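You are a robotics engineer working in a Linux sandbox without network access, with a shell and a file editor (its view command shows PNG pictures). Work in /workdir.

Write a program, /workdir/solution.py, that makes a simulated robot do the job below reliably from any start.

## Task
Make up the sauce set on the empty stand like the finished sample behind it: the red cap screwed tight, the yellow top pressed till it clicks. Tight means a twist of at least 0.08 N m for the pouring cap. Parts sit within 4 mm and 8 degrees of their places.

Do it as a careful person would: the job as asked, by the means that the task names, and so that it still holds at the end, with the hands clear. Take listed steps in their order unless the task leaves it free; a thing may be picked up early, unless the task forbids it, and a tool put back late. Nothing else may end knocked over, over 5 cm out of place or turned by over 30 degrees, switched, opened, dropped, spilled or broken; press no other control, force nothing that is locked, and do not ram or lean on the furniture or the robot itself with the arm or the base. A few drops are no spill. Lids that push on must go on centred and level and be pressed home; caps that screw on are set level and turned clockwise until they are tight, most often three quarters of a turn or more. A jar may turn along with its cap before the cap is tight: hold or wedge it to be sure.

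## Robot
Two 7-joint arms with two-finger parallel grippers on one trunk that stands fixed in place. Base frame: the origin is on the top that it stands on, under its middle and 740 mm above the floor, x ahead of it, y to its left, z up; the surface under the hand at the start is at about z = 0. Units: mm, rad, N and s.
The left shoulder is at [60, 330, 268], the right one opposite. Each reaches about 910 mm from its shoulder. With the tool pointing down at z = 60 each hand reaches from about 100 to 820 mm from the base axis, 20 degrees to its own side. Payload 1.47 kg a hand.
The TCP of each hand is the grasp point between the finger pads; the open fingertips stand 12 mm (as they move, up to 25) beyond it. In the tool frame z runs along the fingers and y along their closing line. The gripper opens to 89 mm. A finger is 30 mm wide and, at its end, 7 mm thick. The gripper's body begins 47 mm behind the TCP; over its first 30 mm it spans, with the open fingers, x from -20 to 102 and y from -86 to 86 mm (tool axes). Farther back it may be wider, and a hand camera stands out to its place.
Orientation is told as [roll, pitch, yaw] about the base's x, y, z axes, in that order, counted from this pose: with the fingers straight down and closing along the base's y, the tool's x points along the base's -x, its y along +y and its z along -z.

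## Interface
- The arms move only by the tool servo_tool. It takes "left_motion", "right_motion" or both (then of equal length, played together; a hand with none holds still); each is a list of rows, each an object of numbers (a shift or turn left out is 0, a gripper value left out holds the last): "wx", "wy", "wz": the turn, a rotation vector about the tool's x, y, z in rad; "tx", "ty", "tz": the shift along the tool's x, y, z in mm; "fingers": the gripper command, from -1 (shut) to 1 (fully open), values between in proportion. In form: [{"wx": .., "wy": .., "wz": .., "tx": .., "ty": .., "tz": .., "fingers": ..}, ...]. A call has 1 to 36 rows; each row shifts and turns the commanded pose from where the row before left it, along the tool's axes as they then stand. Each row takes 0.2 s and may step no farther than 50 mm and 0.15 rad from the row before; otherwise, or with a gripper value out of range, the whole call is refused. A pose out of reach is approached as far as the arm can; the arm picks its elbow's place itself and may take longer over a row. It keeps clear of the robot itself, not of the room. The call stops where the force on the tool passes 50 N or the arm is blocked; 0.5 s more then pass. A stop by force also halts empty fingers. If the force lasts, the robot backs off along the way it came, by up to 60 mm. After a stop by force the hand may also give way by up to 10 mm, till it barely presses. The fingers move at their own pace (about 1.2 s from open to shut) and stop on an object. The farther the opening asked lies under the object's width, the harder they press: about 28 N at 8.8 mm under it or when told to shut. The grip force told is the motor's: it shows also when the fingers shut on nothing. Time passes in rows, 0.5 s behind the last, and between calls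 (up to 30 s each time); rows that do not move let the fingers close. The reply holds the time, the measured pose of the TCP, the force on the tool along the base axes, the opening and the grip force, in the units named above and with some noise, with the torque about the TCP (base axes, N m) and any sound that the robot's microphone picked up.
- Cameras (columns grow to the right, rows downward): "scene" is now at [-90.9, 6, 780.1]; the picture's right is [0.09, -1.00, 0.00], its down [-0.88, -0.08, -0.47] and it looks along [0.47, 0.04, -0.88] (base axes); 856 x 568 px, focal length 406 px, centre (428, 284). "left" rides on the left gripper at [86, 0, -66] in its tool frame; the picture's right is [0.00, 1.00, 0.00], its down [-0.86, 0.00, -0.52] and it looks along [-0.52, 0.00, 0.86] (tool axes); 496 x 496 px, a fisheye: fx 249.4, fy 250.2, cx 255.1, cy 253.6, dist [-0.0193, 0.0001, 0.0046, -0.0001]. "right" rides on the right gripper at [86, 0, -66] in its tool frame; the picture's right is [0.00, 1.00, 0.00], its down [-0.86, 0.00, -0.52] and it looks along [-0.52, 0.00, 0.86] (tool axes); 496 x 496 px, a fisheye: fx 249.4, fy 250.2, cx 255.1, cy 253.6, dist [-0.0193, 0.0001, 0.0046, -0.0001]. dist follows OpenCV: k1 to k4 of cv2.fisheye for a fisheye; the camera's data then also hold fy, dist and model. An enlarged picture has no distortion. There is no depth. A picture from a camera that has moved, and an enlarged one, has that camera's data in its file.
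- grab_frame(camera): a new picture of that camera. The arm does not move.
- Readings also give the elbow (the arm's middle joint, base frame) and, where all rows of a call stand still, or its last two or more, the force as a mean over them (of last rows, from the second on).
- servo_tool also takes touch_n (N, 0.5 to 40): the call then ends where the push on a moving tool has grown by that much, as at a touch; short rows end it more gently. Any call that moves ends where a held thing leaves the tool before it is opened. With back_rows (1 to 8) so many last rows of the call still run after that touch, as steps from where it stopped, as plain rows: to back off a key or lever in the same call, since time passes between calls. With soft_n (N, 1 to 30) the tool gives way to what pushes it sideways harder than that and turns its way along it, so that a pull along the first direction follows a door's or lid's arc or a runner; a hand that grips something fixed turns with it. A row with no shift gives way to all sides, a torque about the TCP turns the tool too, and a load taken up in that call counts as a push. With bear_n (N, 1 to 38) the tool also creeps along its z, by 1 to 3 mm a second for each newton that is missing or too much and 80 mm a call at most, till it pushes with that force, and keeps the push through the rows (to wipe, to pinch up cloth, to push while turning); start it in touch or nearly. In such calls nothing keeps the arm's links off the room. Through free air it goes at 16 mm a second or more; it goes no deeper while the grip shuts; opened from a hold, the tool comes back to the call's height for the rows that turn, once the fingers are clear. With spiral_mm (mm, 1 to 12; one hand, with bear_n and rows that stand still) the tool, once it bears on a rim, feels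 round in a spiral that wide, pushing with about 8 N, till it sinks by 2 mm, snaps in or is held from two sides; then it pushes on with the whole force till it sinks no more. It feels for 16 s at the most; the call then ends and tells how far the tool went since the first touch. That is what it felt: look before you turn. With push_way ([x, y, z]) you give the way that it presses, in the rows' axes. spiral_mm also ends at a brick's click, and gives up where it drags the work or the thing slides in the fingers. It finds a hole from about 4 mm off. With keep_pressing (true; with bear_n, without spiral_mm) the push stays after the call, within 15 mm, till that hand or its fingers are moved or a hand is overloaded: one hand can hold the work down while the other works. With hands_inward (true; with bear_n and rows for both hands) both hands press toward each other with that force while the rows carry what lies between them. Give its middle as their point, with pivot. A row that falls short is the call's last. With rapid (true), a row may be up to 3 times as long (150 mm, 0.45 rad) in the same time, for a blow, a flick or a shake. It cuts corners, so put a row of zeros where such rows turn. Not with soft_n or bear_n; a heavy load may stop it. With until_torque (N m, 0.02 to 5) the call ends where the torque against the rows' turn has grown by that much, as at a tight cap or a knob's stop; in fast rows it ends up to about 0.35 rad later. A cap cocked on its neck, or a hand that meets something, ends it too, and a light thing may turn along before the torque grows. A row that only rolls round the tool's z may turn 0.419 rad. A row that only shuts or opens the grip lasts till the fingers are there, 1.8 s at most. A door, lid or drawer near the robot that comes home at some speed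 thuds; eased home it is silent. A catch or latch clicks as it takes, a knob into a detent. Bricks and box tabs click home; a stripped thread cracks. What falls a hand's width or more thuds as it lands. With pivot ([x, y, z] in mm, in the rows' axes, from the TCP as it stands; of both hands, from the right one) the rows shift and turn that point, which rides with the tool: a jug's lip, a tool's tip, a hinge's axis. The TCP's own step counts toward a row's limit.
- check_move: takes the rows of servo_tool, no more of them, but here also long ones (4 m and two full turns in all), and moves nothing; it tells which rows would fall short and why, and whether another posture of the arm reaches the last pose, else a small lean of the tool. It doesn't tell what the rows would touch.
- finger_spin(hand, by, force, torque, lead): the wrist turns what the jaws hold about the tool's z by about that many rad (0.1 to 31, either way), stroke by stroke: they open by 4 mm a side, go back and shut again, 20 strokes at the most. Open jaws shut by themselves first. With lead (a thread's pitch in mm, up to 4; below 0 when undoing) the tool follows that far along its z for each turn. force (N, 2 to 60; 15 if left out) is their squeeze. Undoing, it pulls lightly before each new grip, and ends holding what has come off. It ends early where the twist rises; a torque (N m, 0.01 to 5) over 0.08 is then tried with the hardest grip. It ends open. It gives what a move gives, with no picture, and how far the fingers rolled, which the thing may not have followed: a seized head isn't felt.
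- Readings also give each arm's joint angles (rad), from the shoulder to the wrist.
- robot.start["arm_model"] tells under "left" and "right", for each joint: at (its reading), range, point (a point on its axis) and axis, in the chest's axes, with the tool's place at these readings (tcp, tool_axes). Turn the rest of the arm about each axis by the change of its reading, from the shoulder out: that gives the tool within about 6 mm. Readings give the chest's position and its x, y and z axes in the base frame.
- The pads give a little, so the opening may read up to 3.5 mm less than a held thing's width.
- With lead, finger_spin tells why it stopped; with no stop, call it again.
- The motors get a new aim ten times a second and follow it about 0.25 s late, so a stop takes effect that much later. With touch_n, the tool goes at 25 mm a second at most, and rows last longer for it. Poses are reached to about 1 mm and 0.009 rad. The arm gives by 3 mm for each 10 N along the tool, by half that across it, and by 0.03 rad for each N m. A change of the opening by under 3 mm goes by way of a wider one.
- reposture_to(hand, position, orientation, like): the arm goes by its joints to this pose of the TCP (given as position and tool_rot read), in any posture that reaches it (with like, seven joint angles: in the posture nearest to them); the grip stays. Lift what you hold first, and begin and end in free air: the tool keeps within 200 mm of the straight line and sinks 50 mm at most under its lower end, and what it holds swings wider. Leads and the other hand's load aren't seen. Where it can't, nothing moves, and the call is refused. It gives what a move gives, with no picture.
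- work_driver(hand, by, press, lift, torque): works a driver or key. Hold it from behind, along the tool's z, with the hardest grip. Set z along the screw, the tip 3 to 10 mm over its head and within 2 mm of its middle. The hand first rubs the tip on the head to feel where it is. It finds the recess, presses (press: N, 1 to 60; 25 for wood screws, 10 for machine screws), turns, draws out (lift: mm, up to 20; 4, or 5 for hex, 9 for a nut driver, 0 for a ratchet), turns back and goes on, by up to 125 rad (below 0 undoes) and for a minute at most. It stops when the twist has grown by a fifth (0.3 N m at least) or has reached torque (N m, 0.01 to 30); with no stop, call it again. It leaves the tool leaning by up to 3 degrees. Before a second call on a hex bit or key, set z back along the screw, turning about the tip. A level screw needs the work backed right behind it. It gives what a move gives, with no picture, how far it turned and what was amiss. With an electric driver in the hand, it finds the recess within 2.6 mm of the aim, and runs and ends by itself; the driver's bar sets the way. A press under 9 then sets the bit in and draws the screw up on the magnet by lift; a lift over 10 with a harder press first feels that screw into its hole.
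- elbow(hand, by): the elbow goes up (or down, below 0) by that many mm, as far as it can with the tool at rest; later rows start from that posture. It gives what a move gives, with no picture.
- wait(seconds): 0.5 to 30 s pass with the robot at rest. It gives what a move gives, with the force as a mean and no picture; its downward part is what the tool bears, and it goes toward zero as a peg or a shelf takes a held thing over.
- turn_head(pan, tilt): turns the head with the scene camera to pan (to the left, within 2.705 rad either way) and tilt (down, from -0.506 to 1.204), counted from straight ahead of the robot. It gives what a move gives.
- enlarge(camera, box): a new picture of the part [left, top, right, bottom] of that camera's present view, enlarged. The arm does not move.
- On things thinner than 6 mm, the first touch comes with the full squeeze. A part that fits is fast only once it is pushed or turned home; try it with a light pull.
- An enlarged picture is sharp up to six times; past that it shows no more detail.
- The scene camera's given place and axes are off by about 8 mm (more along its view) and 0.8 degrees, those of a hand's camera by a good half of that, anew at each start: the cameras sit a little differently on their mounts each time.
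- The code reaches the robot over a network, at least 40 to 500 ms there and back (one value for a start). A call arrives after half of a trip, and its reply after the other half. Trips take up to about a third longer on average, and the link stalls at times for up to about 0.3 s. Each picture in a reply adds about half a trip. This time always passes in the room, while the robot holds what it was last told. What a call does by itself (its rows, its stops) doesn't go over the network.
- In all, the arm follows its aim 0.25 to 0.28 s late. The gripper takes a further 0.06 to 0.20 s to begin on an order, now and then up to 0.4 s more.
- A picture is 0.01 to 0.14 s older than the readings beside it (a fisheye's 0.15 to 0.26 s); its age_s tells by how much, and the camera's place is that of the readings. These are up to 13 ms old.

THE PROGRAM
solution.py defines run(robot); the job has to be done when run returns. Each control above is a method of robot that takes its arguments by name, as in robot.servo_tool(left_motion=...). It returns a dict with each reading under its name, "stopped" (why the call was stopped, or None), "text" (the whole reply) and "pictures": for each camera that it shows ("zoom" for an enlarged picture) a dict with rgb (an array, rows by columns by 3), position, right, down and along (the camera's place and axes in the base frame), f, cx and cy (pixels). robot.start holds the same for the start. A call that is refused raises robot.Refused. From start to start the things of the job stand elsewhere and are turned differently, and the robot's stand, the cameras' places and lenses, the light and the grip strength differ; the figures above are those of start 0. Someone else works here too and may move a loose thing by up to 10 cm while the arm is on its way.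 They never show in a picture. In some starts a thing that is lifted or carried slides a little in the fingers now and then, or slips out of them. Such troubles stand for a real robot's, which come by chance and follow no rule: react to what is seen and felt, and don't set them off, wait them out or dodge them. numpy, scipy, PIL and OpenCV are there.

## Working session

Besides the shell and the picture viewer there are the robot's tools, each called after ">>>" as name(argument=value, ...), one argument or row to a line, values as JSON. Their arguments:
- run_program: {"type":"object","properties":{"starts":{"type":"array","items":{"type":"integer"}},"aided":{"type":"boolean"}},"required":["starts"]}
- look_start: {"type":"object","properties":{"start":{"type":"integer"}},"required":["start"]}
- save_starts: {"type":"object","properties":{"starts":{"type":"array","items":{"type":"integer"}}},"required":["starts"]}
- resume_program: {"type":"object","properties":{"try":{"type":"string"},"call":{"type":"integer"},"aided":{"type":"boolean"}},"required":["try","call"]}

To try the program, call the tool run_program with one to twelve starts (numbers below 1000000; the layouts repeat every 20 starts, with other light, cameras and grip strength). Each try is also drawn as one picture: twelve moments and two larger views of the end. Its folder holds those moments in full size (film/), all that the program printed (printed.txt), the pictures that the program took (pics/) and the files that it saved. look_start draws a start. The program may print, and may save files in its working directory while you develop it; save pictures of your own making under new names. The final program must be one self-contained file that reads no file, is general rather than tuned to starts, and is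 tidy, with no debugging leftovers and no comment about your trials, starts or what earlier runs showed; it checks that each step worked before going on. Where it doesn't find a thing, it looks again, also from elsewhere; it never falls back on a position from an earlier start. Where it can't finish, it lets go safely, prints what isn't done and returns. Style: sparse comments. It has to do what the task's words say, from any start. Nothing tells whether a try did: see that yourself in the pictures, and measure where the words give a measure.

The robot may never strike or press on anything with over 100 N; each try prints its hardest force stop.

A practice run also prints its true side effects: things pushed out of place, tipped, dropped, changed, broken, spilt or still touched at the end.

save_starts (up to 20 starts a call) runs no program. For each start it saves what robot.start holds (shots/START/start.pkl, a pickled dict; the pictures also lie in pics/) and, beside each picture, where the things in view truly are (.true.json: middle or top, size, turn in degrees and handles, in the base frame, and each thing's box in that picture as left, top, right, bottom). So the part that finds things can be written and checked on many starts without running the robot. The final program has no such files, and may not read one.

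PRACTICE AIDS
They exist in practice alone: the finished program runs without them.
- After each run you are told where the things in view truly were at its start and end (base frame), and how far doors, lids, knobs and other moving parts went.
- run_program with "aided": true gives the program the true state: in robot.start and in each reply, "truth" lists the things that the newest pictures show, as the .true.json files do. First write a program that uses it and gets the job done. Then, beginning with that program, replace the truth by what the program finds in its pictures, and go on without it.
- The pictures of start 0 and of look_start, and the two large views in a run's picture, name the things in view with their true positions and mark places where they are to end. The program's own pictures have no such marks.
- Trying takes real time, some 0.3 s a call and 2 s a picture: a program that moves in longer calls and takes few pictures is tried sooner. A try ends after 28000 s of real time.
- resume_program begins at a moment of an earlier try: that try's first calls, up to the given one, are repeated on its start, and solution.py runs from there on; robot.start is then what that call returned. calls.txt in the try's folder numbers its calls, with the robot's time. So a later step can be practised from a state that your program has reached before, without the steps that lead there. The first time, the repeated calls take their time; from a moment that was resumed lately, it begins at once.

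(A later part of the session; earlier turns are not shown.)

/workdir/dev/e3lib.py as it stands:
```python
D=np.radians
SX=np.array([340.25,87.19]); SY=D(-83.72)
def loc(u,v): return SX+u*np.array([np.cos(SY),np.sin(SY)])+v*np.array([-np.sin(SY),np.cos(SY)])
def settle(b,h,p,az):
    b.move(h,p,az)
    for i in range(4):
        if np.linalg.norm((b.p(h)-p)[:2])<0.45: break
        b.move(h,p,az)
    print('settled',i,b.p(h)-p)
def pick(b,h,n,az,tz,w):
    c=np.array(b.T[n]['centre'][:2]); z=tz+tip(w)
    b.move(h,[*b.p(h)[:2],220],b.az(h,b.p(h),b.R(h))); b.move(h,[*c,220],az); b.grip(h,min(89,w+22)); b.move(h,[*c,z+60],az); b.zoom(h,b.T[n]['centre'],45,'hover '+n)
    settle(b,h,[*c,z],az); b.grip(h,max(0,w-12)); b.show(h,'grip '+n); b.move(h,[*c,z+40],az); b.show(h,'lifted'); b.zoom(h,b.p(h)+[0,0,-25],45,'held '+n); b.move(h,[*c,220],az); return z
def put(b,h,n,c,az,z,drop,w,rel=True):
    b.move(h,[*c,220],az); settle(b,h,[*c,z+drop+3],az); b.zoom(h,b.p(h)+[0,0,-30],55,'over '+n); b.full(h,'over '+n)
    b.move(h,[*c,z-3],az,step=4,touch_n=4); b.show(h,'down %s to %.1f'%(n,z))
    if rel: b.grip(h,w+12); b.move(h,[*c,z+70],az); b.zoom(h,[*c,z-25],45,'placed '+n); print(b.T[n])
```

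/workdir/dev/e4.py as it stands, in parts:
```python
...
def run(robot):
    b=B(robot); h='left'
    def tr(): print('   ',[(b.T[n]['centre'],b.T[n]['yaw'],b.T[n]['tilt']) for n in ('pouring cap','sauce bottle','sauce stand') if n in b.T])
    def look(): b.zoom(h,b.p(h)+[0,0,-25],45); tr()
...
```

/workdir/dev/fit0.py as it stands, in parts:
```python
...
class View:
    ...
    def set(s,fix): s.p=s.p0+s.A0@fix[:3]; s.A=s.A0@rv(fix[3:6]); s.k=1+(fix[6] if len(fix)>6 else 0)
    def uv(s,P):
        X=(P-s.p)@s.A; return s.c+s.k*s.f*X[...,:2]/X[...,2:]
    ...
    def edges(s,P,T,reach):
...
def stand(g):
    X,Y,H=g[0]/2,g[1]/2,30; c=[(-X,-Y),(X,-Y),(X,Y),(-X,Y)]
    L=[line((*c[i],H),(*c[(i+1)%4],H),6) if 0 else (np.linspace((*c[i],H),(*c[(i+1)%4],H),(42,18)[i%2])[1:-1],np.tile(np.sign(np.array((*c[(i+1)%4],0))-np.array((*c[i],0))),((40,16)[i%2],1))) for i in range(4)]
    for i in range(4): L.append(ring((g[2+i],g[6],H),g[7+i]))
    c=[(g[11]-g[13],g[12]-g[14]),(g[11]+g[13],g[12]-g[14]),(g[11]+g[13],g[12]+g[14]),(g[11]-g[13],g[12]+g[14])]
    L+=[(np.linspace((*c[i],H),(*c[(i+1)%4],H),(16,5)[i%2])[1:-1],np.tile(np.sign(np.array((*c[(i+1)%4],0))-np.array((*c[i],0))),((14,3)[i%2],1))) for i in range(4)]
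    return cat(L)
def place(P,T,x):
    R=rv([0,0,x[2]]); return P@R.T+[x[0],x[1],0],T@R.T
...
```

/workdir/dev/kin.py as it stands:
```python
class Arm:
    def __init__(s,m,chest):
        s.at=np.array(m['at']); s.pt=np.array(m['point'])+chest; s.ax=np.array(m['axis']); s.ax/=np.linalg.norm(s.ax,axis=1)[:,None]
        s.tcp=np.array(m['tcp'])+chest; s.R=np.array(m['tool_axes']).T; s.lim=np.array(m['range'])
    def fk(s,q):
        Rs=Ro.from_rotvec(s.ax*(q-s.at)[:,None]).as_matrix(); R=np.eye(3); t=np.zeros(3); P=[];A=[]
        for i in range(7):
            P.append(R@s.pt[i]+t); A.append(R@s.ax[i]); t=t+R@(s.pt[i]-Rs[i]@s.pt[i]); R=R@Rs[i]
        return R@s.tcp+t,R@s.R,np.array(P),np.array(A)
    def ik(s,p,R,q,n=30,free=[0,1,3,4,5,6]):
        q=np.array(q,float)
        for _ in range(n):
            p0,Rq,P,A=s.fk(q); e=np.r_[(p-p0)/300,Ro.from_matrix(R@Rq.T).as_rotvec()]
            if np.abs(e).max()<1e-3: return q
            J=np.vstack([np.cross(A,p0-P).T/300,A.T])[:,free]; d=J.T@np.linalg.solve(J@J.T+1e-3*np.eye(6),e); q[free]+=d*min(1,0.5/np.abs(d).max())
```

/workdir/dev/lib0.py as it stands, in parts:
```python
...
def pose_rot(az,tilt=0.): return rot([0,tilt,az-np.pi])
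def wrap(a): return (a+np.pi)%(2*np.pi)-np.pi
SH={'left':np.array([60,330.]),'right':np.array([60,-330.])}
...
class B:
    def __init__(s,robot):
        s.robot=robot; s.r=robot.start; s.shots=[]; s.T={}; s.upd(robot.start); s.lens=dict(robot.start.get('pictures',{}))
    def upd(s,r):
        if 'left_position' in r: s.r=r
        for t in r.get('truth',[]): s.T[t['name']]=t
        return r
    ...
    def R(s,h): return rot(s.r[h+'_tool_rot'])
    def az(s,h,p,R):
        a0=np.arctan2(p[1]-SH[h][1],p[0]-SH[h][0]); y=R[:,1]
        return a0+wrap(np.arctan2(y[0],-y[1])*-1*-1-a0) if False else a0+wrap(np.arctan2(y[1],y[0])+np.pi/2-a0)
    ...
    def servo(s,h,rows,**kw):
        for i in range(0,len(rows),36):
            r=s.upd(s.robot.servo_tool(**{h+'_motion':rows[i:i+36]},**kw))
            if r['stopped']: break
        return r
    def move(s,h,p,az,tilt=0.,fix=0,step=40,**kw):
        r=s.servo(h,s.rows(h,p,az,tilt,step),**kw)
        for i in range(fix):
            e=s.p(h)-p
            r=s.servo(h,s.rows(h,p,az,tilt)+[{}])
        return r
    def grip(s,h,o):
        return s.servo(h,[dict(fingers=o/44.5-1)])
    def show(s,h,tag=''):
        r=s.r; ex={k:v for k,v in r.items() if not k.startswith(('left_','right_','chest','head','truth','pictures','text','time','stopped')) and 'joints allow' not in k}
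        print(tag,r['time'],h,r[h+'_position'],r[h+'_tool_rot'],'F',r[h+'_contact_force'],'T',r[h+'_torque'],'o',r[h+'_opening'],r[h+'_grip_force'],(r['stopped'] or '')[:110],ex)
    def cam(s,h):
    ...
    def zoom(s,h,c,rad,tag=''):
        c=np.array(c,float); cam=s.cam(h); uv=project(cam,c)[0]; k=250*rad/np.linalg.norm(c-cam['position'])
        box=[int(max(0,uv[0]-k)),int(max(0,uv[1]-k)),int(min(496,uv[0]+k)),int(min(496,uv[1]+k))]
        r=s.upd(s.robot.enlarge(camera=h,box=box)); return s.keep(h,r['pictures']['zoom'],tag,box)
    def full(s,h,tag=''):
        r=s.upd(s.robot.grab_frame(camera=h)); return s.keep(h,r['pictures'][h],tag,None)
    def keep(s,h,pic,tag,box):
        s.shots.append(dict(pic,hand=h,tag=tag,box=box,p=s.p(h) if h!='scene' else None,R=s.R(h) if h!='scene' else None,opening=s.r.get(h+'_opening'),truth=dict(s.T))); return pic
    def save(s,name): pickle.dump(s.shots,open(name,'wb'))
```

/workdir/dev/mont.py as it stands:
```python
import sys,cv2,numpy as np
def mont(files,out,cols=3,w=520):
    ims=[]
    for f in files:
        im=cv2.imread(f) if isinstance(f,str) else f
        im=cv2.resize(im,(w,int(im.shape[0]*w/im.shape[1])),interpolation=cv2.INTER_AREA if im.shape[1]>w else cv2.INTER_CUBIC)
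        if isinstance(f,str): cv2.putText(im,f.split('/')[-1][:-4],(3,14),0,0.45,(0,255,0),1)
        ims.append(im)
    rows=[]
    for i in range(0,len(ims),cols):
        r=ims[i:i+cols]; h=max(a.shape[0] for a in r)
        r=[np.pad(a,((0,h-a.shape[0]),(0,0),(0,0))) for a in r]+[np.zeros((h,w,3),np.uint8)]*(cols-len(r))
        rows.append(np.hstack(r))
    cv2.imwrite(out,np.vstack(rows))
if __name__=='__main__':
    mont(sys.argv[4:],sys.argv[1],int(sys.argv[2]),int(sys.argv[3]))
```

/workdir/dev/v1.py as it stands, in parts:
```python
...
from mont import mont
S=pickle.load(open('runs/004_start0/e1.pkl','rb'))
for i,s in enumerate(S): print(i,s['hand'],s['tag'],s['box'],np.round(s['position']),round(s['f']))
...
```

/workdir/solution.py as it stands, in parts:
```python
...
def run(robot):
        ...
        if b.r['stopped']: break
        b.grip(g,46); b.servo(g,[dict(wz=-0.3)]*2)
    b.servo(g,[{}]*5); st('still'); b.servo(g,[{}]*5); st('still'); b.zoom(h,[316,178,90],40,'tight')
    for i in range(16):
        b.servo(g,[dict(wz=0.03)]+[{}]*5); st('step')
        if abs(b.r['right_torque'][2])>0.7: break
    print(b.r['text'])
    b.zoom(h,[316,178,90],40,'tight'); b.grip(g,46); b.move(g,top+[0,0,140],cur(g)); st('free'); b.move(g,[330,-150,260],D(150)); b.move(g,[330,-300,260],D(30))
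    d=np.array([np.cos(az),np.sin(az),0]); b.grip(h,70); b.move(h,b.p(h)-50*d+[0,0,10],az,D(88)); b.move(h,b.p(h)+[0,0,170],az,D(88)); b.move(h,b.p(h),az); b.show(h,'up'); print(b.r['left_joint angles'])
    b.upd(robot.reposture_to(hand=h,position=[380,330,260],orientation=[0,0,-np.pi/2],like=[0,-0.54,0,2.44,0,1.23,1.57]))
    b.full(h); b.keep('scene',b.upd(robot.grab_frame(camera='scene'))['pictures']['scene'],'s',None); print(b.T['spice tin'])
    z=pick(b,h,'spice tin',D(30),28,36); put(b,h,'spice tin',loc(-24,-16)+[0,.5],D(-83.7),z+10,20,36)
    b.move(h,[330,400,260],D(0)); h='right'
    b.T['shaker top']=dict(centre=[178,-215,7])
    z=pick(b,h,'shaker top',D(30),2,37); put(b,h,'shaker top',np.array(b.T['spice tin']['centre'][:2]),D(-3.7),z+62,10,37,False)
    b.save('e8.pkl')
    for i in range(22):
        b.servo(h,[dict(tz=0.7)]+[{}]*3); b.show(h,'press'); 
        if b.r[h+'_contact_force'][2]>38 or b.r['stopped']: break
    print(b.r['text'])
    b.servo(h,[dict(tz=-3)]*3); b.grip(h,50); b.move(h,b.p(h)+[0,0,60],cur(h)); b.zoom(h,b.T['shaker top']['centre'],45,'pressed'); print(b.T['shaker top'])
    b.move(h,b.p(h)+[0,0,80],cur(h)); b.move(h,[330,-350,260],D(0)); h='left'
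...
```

View /workdir/runs/014_start0/film.png

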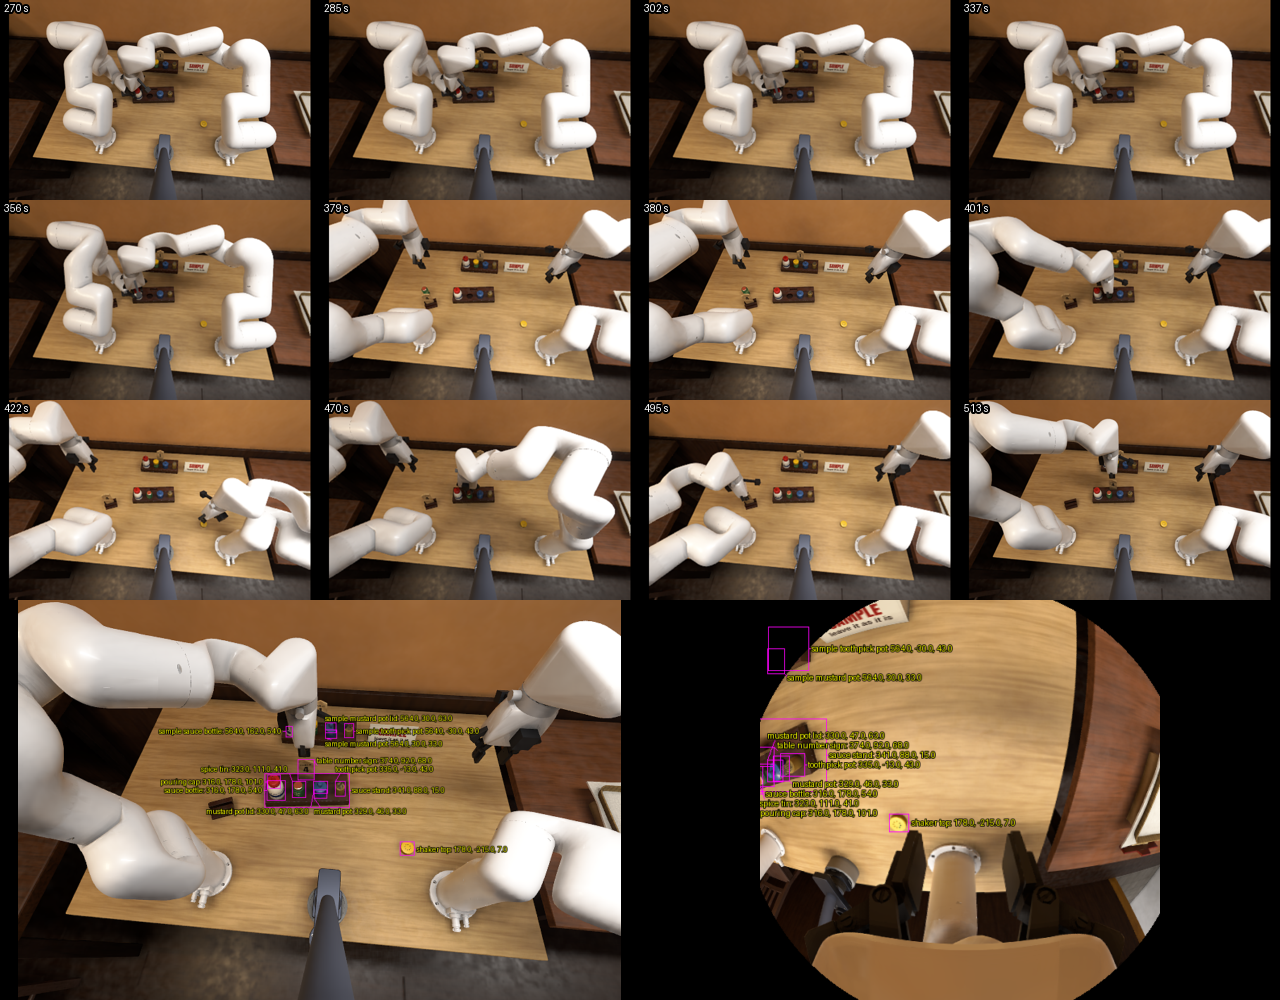

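```bash
cd /workdir && cat dev/e4.py; cat > dev/e9.py <<'E'
def run(robot):
    b=B(robot); A={h:Arm(robot.start['arm_model'][h],np.array(robot.start['chest position'])) for h in SH}
    def cur(h): return b.az(h,b.p(h),b.R(h))
    def J(h,tag): print(tag,b.r['time'],b.r[h+'_position'],round(np.degrees(cur(h))),b.r[h+'_joint angles'])
    def rep(h,p,az,tilt=0.):
        p=np.array(p,float); a0=np.arctan2(p[1]-SH[h][1],p[0]-SH[h][0]); s=-1 if h=='left' else 1
        q=A[h].ik(p,pose_rot(az,tilt),[s*a0,-.3,0,2.2,0,1.2,-s*wrap(az-a0)])
        b.upd(robot.reposture_to(hand=h,position=p.tolist(),orientation=[0,tilt,float(wrap(az-np.pi))],like=q.tolist())); J(h,'rep '+str(q))
    rep('left',[380,330,260],D(90)); h='right'; rep(h,[380,-330,260],D(0))
    b.servo(h,[dict(wz=0.4)]*6); J(h,'roll'); b.servo(h,[dict(wz=-0.4)]*12); J(h,'roll'); b.servo(h,[dict(wz=0.4)]*6); J(h,'roll')
    for p in ([330,100,230],[180,-200,230],[330,100,230],[450,-400,230],[200,-400,230],[330,0,230]):
        b.move(h,p,D(0)); J(h,'shift')
    rep(h,[200,-200,230],D(0)); b.move(h,[330,100,230],D(170)); J(h,'both'); b.move(h,[330,100,100],D(170)); J(h,'down'); b.move(h,[330,100,230],D(170))
    b.upd(robot.elbow(hand=h,by=200)); J(h,'elbow')
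    rep(h,[200,-200,230],D(0)); b.move(h,[330,100,230],D(0)); J(h,'shift'); b.servo(h,[dict(wz=-0.37)]*8); J(h,'roll')
    b.keep('scene',b.upd(robot.grab_frame(camera='scene'))['pictures']['scene'],'s',None)
    rep(h,[311,-311,220],D(30)); z=pick(b,h,'shaker top',D(30),2,37); J(h,'picked'); rep(h,[396,-20,220],D(0)); b.full(h); print(b.T['spice tin'])
    put(b,h,'shaker top',np.array(b.T['spice tin']['centre'][:2]),D(0),z+52,10,37,False)
    for i in range(25):
        b.servo(h,[dict(tz=0.7)]+[{}]*3); b.show(h,'press'); 
        if b.r[h+'_contact_force'][2]>38 or b.r['stopped']: break
    b.servo(h,[dict(tz=-3)]*3); b.grip(h,50); b.move(h,b.p(h)+[0,0,60],cur(h)); b.zoom(h,b.T['shaker top']['centre'],45,'pressed'); print(b.T['shaker top'])
    b.move(h,b.p(h)+[0,0,80],cur(h)); rep(h,[376,74,220],D(90)); b.full(h)
    z=pick(b,h,'pouring cap',D(90),3,34); rep(h,[399,-140,220],D(0)); b.full(h)
    put(b,h,'pouring cap',np.array(b.T['sauce bottle']['centre'][:2]),D(0),z+80,10,34,False)
    for k in range(3):
        r=b.upd(robot.finger_spin(hand=h,by=5,force=15,torque=0.08,lead=3)); b.show(h,'spin'); J(h,'spin'); b.zoom(h,b.T['pouring cap']['centre'],45,'spun'); print(b.T['pouring cap'],b.T['sauce bottle'])
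    print(r['text'])
    b.move(h,b.p(h)+[0,0,80],cur(h))
    b.save('e9.pkl')
E
cat dev/lib0.py dev/kin.py dev/e3lib.py dev/e9.py > solution.py
```

```text
D=np.radians
def run(robot):
    b=B(robot); h='left'
    def tr(): print('   ',[(b.T[n]['centre'],b.T[n]['yaw'],b.T[n]['tilt']) for n in ('pouring cap','sauce bottle','sauce stand') if n in b.T])
    def look(): b.zoom(h,b.p(h)+[0,0,-25],45); tr()
    p=b.p(h)+[0,0,3]; az=D(110); b.move(h,p,az); p=p+[0,2.2,0]; b.move(h,p,az)
    b.move(h,p-[0,0,22],az,step=3,touch_n=4); b.show(h,'down')
    for k in range(2):
        b.servo(h,[dict(wz=0.25)]*20,bear_n=8,soft_n=2); b.show(h,'turn'); look()
        p=b.p(h)
        b.servo(h,[dict(tz=-2.4)]); b.show(h,'eased')
        b.grip(h,46); b.servo(h,[dict(wz=-0.4)]*12+[dict(wz=-0.2)]); b.show(h,'back'); b.move(h,p,b.az(h,b.p(h),b.R(h))); b.grip(h,22); b.show(h,'shut')
    for i in range(16):
        b.servo(h,[dict(wz=0.1)]*2+[{}]*6,bear_n=25,soft_n=2,keep_pressing=True); b.show(h,'step'); tr()
    look()
    b.grip(h,46); b.move(h,b.p(h)+[0,0,60],b.az(h,b.p(h),b.R(h))); look()
```

>>> run_program(
  starts=[4],
  aided=true,
)

```text
start 4: the program ran to its end; ended at 227 s after 103 calls; force stops 0; side effects: none; picture: runs/015_start4/film.png
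truly, at the start (base frame, mm): sauce stand middle [279.0, -58.0, 15.0], turned -87.0 degrees; sauce bottle middle [399.0, -140.0, 44.0], turned -52.0 degrees; spice tin middle [396.0, -20.0, 31.0], turned 126.0 degrees; mustard pot middle [217.0, -257.0, 23.0], turned 91.0 degrees; toothpick pot middle [396.0, 130.0, 33.0], turned 129.0 degrees; table number sign middle [228.0, 290.0, 66.0], turned -118.0 degrees; mustard pot lid middle [132.0, 30.0, 14.0], turned 101.0 degrees; pouring cap middle [376.0, 74.0, 17.0], turned -84.0 degrees; shaker top middle [311.0, -311.0, 7.0], turned 68.0 degrees; sample pouring cap middle [564.0, 62.0, 101.0], turned -90.0 degrees; sample sauce bottle middle [564.0, 62.0, 54.0], turned -90.0 degrees; sample shaker top middle [564.0, -6.0, 69.0], turned 0.0 degrees; sample spice tin middle [564.0, -6.0, 41.0], turned 0.0 degrees; sample table number sign middle [614.0, -30.0, 68.0], turned -90.0 degrees; sample mustard pot lid middle [564.0, -70.0, 63.0], turned -90.0 degrees; sample sauce stand middle [580.0, -30.0, 15.0], turned -90.0 degrees
truly, at the end (base frame, mm): sauce stand middle [279.0, -58.0, 15.0], turned -87.0 degrees; sauce bottle middle [398.0, -139.0, 44.0], turned 92.0 degrees; spice tin middle [398.0, -19.0, 31.0], turned 129.0 degrees; mustard pot middle [217.0, -257.0, 23.0], turned 91.0 degrees; toothpick pot middle [396.0, 130.0, 33.0], turned 129.0 degrees; table number sign middle [228.0, 290.0, 66.0], turned -118.0 degrees; mustard pot lid middle [132.0, 30.0, 14.0], turned 101.0 degrees; pouring cap middle [398.0, -139.0, 92.0], turned 47.0 degrees; shaker top middle [398.0, -19.0, 59.0], turned 43.0 degrees; sample mustard pot lid middle [564.0, -70.0, 63.0], turned -90.0 degrees; sample toothpick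 pot middle [564.0, -130.0, 43.0], turned -90.0 degrees; sample mustard pot middle [564.0, -70.0, 33.0], turned -90.0 degrees; sample shaker top middle [564.0, -6.0, 69.0], turned 0.0 degrees; sample spice tin middle [564.0, -6.0, 41.0], turned 0.0 degrees; sample table number sign middle [614.0, -30.0, 68.0], turned -90.0 degrees; sample sauce stand middle [580.0, -30.0, 15.0], turned -90.0 degrees
ow 4 (right hand): the force on the tool changed by as much as was asked; the commanded pose now l {}
spin 166.8 right [399.7, -138.6, 105.4] [-0.007, 0.0, 1.295] F [-0.3, -0.1, -1.0] T [0.0, -0.01, 0.01] o 51.6 0.2  {'fingers rolled': 4.992, 'strokes': 3}
spin 166.8 [399.7, -138.6, 105.4] -106 [0.344, -0.068, 0.171, 2.51, 0.012, 0.695, 2.353]
{'name': 'pouring cap', 'centre': [400.0, -138.0, 95.0], 'size': [34.0, 34.0, 34.0], 'yaw': -100.0, 'tilt': 0, 'foot_top_z': [78.0, 112.0]} {'name': 'sauce bottle', 'centre': [400.0, -138.0, 44.0], 'size': [48.0, 48.0, 87.0], 'yaw': -127.0, 'tilt': 0, 'foot_top_z': [0.0, 87.0]}
spin 196.1 right [398.6, -138.1, 103.4] [0.005, 0.007, 2.597] F [-0.4, -0.3, -0.2] T [0.0, 0.02, 0.01] o 51.6 0.0  {'fingers rolled': 4.992, 'strokes': 3}
spin 196.1 [398.6, -138.1, 103.4] -31 [0.328, -0.061, 0.19, 2.506, 0.005, 0.696, 1.059]
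{'name': 'pouring cap', 'centre': [398.0, -138.0, 94.0], 'size': [34.0, 34.0, 34.0], 'yaw': -26.0, 'tilt': 0, 'foot_top_z': [77.0, 111.0]} {'name': 'sauce bottle', 'centre': [398.0, -138.0, 44.0], 'size': [48.0, 48.0, 87.0], 'yaw': 162.0, 'tilt': 0, 'foot_top_z': [0.0, 87.0]}
spin 225.8 right [399.2, -137.9, 101.8] [0.009, -0.005, -2.391] F [0.6, 0.3, 0.7] T [0.02, -0.03, -0.02] o 51.6 0.0  {'fingers rolled': 4.992, 'strokes': 4}
spin 225.8 [399.2, -137.9, 101.8] 43 [0.332, -0.054, 0.188, 2.505, 0.0, 0.695, -0.232]
{'name': 'pouring cap', 'centre': [398.0, -139.0, 92.0], 'size': [34.0, 34.0, 34.0], 'yaw': 47.0, 'tilt': 0, 'foot_top_z': [75.0, 109.0]} {'name': 'sauce bottle', 'centre': [398.0, -139.0, 44.0], 'size': [48.0, 48.0, 87.0], 'yaw': 92.0, 'tilt': 0, 'foot_top_z': [0.0, 87.0]}
time: 225.8
left_position: [380.0, 329.7, 259.7]
left_tool_rot: [0.002, 0.0, -1.569]
left_contact_force: [0.2, -1.2, 0.1]
left_mean force: [-0.01, -0.16, 0.05]
left_torque: [-0.02, -0.01, 0.0]
left_opening: 88.8
left_grip_force: 0.0
left_joint angles: [-0.023, -0.539, 0.019, 2.445, 0.01, 1.232, 1.562]
left_elbow: [-43.5, 324.7, 544.8]
right_position: [399.2, -137.9, 101.8]
right_tool_rot: [0.009, -0.005, -2.391]
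right_contact_force: [0.6, 0.3, 0.7]
right_mean force: [0.12, 0.02, -0.16]
right_torque: [0.02, -0.03, -0.02]
right_opening: 51.6
right_grip_force: 0.0
right_joint angles: [0.332, -0.054, 0.188, 2.505, 0.0, 0.695, -0.232]
right_elbow: [90.6, -310.9, 565.6]
chest position: [-0.0, 0.1, 268.1]
chest axes: [[1.0, 0.0, 0.0], [0.0, 1.0, 0.0], [0.0, 0.0, 1.0]]
head pan, tilt: [0.106, 1.122]
fingers rolled: 4.992
strokes: 4
```

```bash
cd /workdir && cut -c1-230 runs/015_start4/printed.txt | head -62; python dev/mont.py dev/m.png 5 360 runs/015_start4/pics/*zoom*.png
```

```text
rep [ 0.   -0.54  0.    2.44 -0.    1.23  1.57] 5.5 [379.8, 329.6, 260.2] 90 [-0.021, -0.539, 0.019, 2.445, 0.01, 1.234, 1.566]
rep [-0.   -0.54  0.    2.44 -0.    1.23 -0.  ] 9.1 [379.5, -329.5, 259.5] 0 [0.002, -0.536, 0.0, 2.445, 0.0, 1.236, 0.005]
roll 11.1 [379.5, -330.0, 259.6] -138 [-0.503, -0.597, 0.41, 2.442, 0.241, 1.264, 2.171]
roll 14.2 [379.6, -329.5, 259.8] 138 [0.52, -0.6, -0.426, 2.438, -0.244, 1.267, -2.171]
roll 16.1 [380.1, -330.1, 259.6] 0 [-0.003, -0.534, 0.003, 2.442, 0.0, 1.237, 0.003]
shift 19.1 [327.6, 100.3, 231.7] 0 [0.339, 0.154, 0.716, 1.888, -0.112, 1.136, 1.094]
shift 21.7 [180.8, -201.0, 228.6] 0 [0.459, -1.216, 0.239, 2.833, 0.23, 1.504, 0.527]
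shift 24.3 [330.6, 99.1, 225.0] 0 [0.311, 0.187, 0.75, 1.876, -0.141, 1.148, 1.117]
shift 28.3 [451.1, -398.1, 230.8] 0 [-0.162, -0.241, -0.009, 2.285, -0.002, 1.1, -0.173]
shift 30.6 [199.7, -400.0, 229.4] 0 [-0.293, -1.274, -0.11, 2.857, -0.105, 1.559, -0.325]
shift 34.2 [332.1, -2.1, 230.6] 0 [-0.349, -0.361, 1.117, 2.18, 0.354, 1.148, 0.588]
rep [ 0.75 -1.09  0.    2.81 -0.    1.42  0.75] 36.4 [199.7, -200.9, 229.8] 0 [0.73, -1.091, 0.014, 2.808, 0.01, 1.426, 0.735]
both 41.5 [330.9, 100.7, 231.1] 170 [1.264, 0.133, -0.271, 1.876, 0.04, 1.138, -1.991]
down 43.7 [329.3, 100.5, 99.5] 170 [1.3, 0.305, -0.302, 2.063, 0.129, 0.792, -2.046]
elbow 46.2 [329.0, 100.3, 230.7] 170 [1.285, 0.129, -0.286, 1.883, 0.042, 1.134, -1.984]
rep [ 0.75 -1.09  0.    2.81 -0.    1.42  0.75] 50.1 [199.8, -200.2, 230.0] 0 [0.724, -1.094, 0.019, 2.808, 0.016, 1.422, 0.733]
shift 52.8 [328.9, 101.3, 230.5] 0 [0.74, 0.131, 0.286, 1.881, -0.038, 1.134, 1.04]
roll 55.1 [329.7, 101.1, 230.2] 170 [0.552, 0.143, 0.487, 1.881, -0.073, 1.133, -1.901]
rep [ 0.08 -0.8   0.    2.71 -0.    1.22 -0.45] 57.9 [310.6, -310.9, 219.8] 30 [0.077, -0.799, 0.0, 2.717, -0.002, 1.222, -0.443]
settled 3 [0.6  0.3  0.56]
grip shaker top 69.0 right [310.4, -310.8, 26.6] [-0.003, -0.002, -2.616] F [0.3, 0.6, -0.8] T [-0.02, 0.01, 0.03] o 36.9 28.4  {}
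lifted 69.8 right [310.1, -310.7, 65.4] [0.002, 0.005, -2.621] F [0.5, 0.4, 1.4] T [0.04, 0.03, -0.02] o 36.9 27.9  {}
picked 71.6 [312.6, -310.4, 220.4] 30 [0.086, -0.787, -0.007, 2.709, -0.005, 1.222, -0.438]
rep [ 0.75 -0.03  0.    2.1  -0.    1.07  0.75] 74.6 [396.1, -20.4, 220.3] 0 [0.672, -0.03, 0.073, 2.098, 0.002, 1.077, 0.74]
{'name': 'spice tin', 'centre': [396.0, -20.0, 31.0], 'size': [36.0, 36.0, 61.0], 'yaw': 126.0, 'tilt': 0, 'foot_top_z': [0.0, 61.0]}
settled 3 [ 0.2  -0.2  -0.24]
down shaker top to 78.1 83.9 right [396.0, -19.2, 80.3] [0.005, -0.003, 3.136] F [-1.3, 0.2, -0.2] T [0.02, 0.0, 0.01] o 36.9 28.4 stopped in row 4 (right hand): the force on the tool changed by as much as was asked; the commanded
press 85.4 right [395.9, -19.2, 80.1] [0.005, -0.003, 3.136] F [0.0, 0.0, 1.9] T [0.02, -0.03, -0.01] o 36.9 27.8  {}
press 86.9 right [395.8, -19.2, 80.1] [0.005, -0.003, 3.136] F [-0.4, -0.6, 2.0] T [0.01, -0.02, -0.02] o 36.9 27.4  {}
press 88.4 right [396.1, -19.0, 80.0] [0.005, -0.003, 3.136] F [-1.0, -1.2, 5.4] T [0.01, -0.02, 0.02] o 36.9 27.7  {}
press 89.9 right [396.1, -18.9, 80.0] [0.004, -0.002, 3.136] F [-0.5, -0.7, 4.7] T [0.01, -0.02, -0.01] o 36.9 27.8  {}
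press 91.4 right [396.2, -19.0, 79.9] [0.004, -0.002, 3.136] F [0.0, -0.5, 5.6] T [0.02, -0.02, -0.01] o 36.9 28.0  {}
press 92.9 right [396.3, -18.6, 79.8] [0.003, 0.0, 3.136] F [-0.3, -0.6, 7.4] T [0.0, -0.01, -0.02] o 36.9 27.8  {}
press 94.4 right [396.3, -18.5, 79.8] [0.003, 0.0, 3.136] F [-0.7, -0.7, 8.1] T [-0.03, -0.02, 0.01] o 36.9 28.1  {}
press 95.9 right [396.5, -18.5, 79.7] [0.002, 0.0, 3.136] F [-0.5, -0.9, 9.6] T [0.0, -0.01, -0.01] o 36.9 27.5  {}
press 97.4 right [396.7, -18.5, 78.9] [0.003, -0.002, 3.136] F [-2.7, -1.7, 10.1] T [-0.03, 0.01, 0.02] o 36.9 27.9  {'heard': 'snap'}
press 99.0 right [396.9, -18.4, 78.9] [0.002, 0.0, 3.136] F [-1.4, -1.6, 9.2] T [0.0, 0.02, 0.03] o 36.9 27.8  {}
press 100.5 right [397.3, -18.1, 78.6] [0.002, 0.0, 3.136] F [-1.0, -0.9, 10.9] T [0.01, 0.03, 0.01] o 36.9 27.6  {}
press 101.9 right [397.3, -17.9, 78.5] [0.002, 0.002, 3.136] F [-1.1, -1.6, 12.2] T [-0.07, 0.0, -0.02] o 36.9 27.9  {}
press 103.4 right [397.4, -17.8, 78.5] [0.002, 0.003, 3.136] F [-0.9, -0.9, 12.2] T [-0.02, -0.02, -0.01] o 36.9 27.8  {}
press 104.9 right [397.6, -17.8, 78.4] [0.0, 0.003, 3.136] F [-1.8, -0.9, 14.2] T [0.0, 0.06, 0.0] o 36.9 28.1  {}
press 106.4 right [398.2, -18.0, 77.6] [-0.001, 0.0, 3.142] F [-0.5, -1.2, 13.6] T [-0.04, 0.02, 0.0] o 36.9 27.2  {}
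press 107.9 right [398.3, -17.9, 77.5] [-0.001, 0.0, 3.142] F [-1.2, -0.9, 13.5] T [-0.04, 0.04, 0.01] o 36.2 27.8  {}
press 109.4 right [398.3, -17.4, 76.1] [-0.001, 0.002, 3.14] F [0.1, -1.2, 12.9] T [-0.08, 0.01, -0.03] o 35.9 28.0  {}
press 110.9 right [398.3, -17.5, 76.1] [-0.003, 0.002, 3.142] F [0.3, -0.7, 12.7] T [-0.01, -0.01, -0.02] o 35.9 27.9  {}
press 112.4 right [398.5, -17.4, 76.1] [-0.003, 0.002, 3.142] F [-0.1, -0.5, 16.0] T [-0.06, 0.03, 0.0] o 35.9 28.2  {}
press 113.9 right [398.7, -17.2, 76.1] [-0.003, 0.002, 3.142] F [-2.4, -1.6, 17.7] T [-0.08, 0.07, 0.01] o 35.9 28.2  {}
press 115.4 right [398.8, -17.0, 76.1] [-0.003, 0.002, 3.142] F [-1.1, -1.6, 17.4] T [-0.09, 0.03, -0.02] o 35.9 28.0  {}
press 116.9 right [398.7, -17.0, 75.7] [-0.004, 0.003, 3.142] F [-1.6, -2.2, 19.4] T [-0.08, 0.05, 0.01] o 35.9 27.5  {}
press 118.4 right [399.0, -16.7, 75.6] [-0.004, 0.005, 3.142] F [-1.2, -2.7, 21.7] T [-0.15, 0.03, 0.04] o 35.9 28.3  {}
press 119.8 right [399.2, -16.6, 75.6] [-0.005, 0.005, -3.142] F [-1.8, -0.5, 20.3] T [-0.1, 0.02, 0.03] o 35.9 27.7  {}
press 121.3 right [399.6, -16.1, 75.8] [-0.005, 0.005, -3.142] F [-1.8, -1.4, 21.8] T [-0.07, 0.03, 0.02] o 35.9 27.4  {}
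{'name': 'shaker top', 'centre': [398.0, -19.0, 59.0], 'size': [37.0, 37.0, 14.0], 'yaw': 43.0, 'tilt': 0, 'foot_top_z': [52.0, 66.0]}
rep [ 0.91  0.15  0.    1.88 -0.    1.11 -0.66] 129.5 [376.2, 74.0, 219.7] 90 [0.84, 0.15, 0.073, 1.883, -0.014, 1.108, -0.654]
settled 1 [ 0.2   0.2  -0.28]
grip pouring cap 137.9 right [376.2, 74.3, 27.0] [0.0, 0.0, -1.572] F [-0.5, -0.2, 0.4] T [0.0, 0.01, 0.0] o 34.1 28.0  {}
lifted 139.0 right [376.1, 73.4, 68.0] [0.002, 0.0, -1.572] F [0.3, 0.4, 0.1] T [0.0, 0.01, -0.01] o 34.1 28.0  {}
rep [ 0.51 -0.26  0.    2.34 -0.    1.07  0.51] 142.9 [399.6, -140.6, 220.3] 0 [0.511, -0.258, -0.002, 2.334, 0.0, 1.068, 0.511]
settled 0 [-0.2  -0.4  -0.88]
down pouring cap to 107.4 147.5 right [399.9, -140.0, 107.0] [0.0, 0.007, 3.142] F [0.9, 0.8, 0.2] T [0.01, -0.02, 0.03] o 34.1 27.9 stopped in row 4 (right hand): the force on the tool changed by as much as was asked; the command
spin 166.8 right [399.7, -138.6, 105.4] [-0.007, 0.0, 1.295] F [-0.3, -0.1, -1.0] T [0.0, -0.01, 0.01] o 51.6 0.2  {'fingers rolled': 4.992, 'strokes': 3}
spin 166.8 [399.7, -138.6, 105.4] -106 [0.344, -0.068, 0.171, 2.51, 0.012, 0.695, 2.353]
```

View /workdir/dev/m.png

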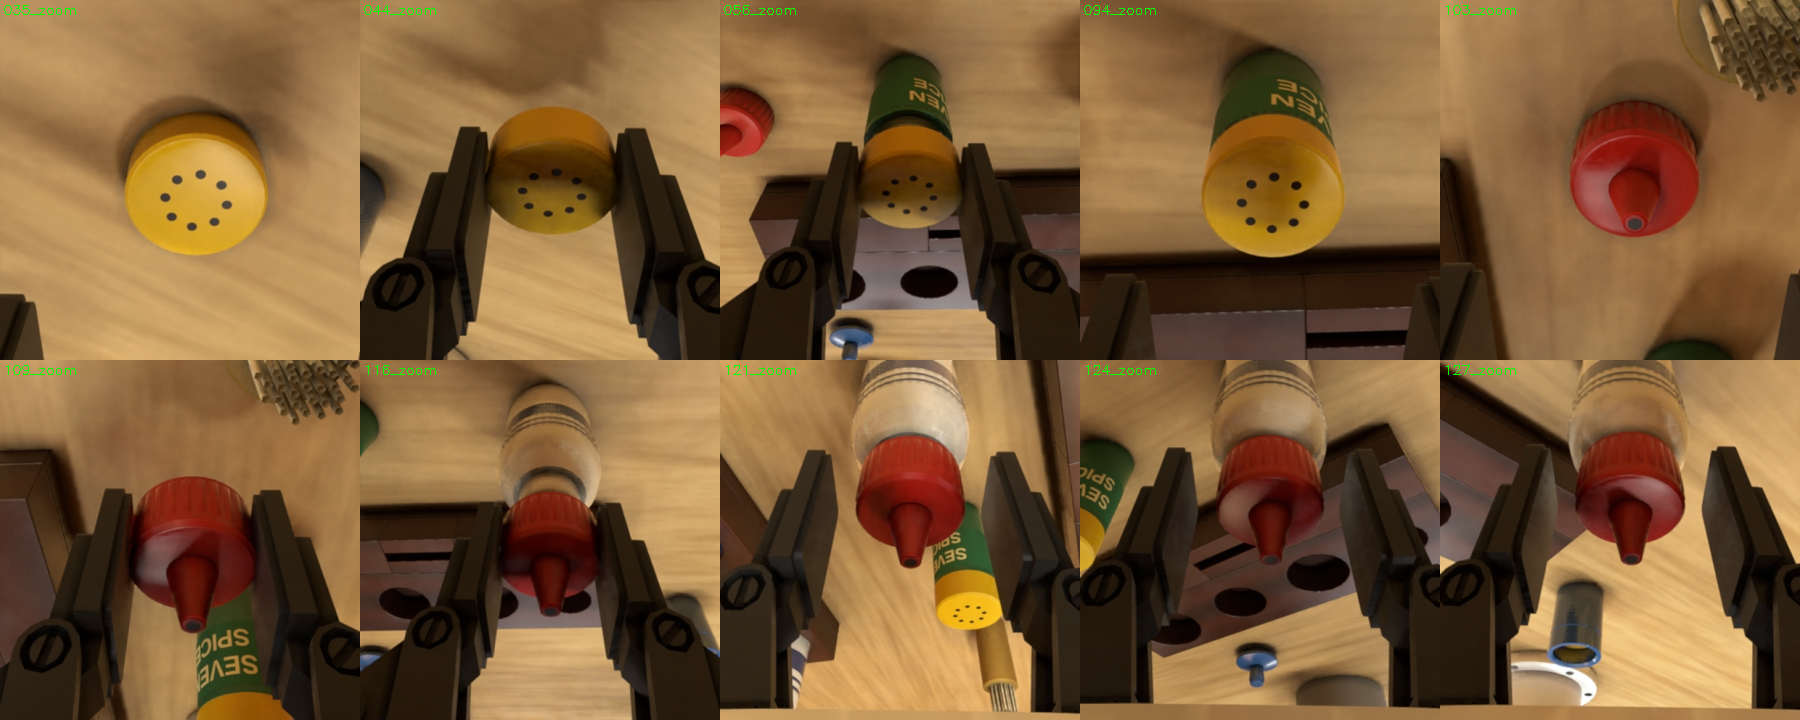

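```bash
cd /workdir && cat > dev/g2.py <<'E'
import sys; sys.path.insert(0,'dev')
from fit0 import *
from mont import mont
S=pickle.load(open('runs/004_start0/e1.pkl','rb'))
g=np.array([256,100,-92,-24,40,100,-16,25,19,21,15,0,34,24,4.]); x=np.array([340.25,87.19,np.radians(-83.72)])
P,T=place(*stand(g),x); FIX={}
for h in ('left','right'):
    V=[View(s) for s in S if s['box'] and s['tag']=='stand' and s['hand']==h]
    for v in V: v.c=v.c-.5
    y=np.zeros(6) if h=='right' else np.array([-3,3.5,-3.2,0,0,0])
    for reach in (10,8,5,3,2,2):
        for v in V: v.set(y)
        obs=[v.edges(P,T,reach) for v in V]
        def res(y):
            for v in V: v.set(y)
            return np.concatenate([w*((v.uv(P)-q)*n).sum(1) for v,(q,n,w) in zip(V,obs)])
        y=least_squares(res,y,loss='cauchy',f_scale=0.5,x_scale='jac').x
    print(h,y[:3],np.degrees(y[3:]),np.median(abs(res(y)))); FIX[h]=y
pickle.dump(FIX,open('dev/fix0.pkl','wb'))
out=[]
for i,c,w in ((34,(564,162),32),(34,(564,94),26),(35,(564,30),26),(35,(564,-30),22),(36,(614,70),30)):
    s=S[i]; v=View(s,FIX['left']); v.c=v.c-.5; d=np.array([*c,0])-v.p; d[2]=0; d/=np.linalg.norm(d); e=np.array([d[1],-d[0],0]) if i!=36 else np.array([0,-1,0])
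    if i==36: c=(611,70)
    k=1/6; a=np.arange(-w,w,k); z=np.arange(130,20,-k); A,Z=np.meshgrid(a,z)
    q=v.uv(np.array([*c,0])+A[...,None]*e+Z[...,None]*[0,0,1]).astype(np.float32); im=cv2.remap(s['rgb'][:,:,::-1],q[...,0],q[...,1],cv2.INTER_CUBIC)
    for t in range(-30,31,10):
        if abs(t)<w: xx=int((t+w)/k); im[::4,xx]=(0,255,0); cv2.putText(im,str(t),(xx+2,12),0,.4,(0,255,0))
    for t in range(30,130,10):
        yy=int((130-t)/k); im[yy,::4]=(0,255,0); cv2.putText(im,str(t),(2,yy-2),0,.4,(0,255,0))
    out.append(im); print(v.p)
cv2.imwrite('dev/m.png',np.hstack(out))
E
python dev/g2.py
```

```text
left [-3.24  3.44 -3.03] [-0.43  0.3  -0.02] 0.4317215846354243
right [ 0.44  0.48 -1.8 ] [ 0.15  0.16 -0.26] 0.2273424306145449
[344.69 116.82 136.82]
[344.69 116.82 136.82]
[346.03 -22.45 128.96]
[346.03 -22.45 128.96]
[395.83  45.82 147.33]
```

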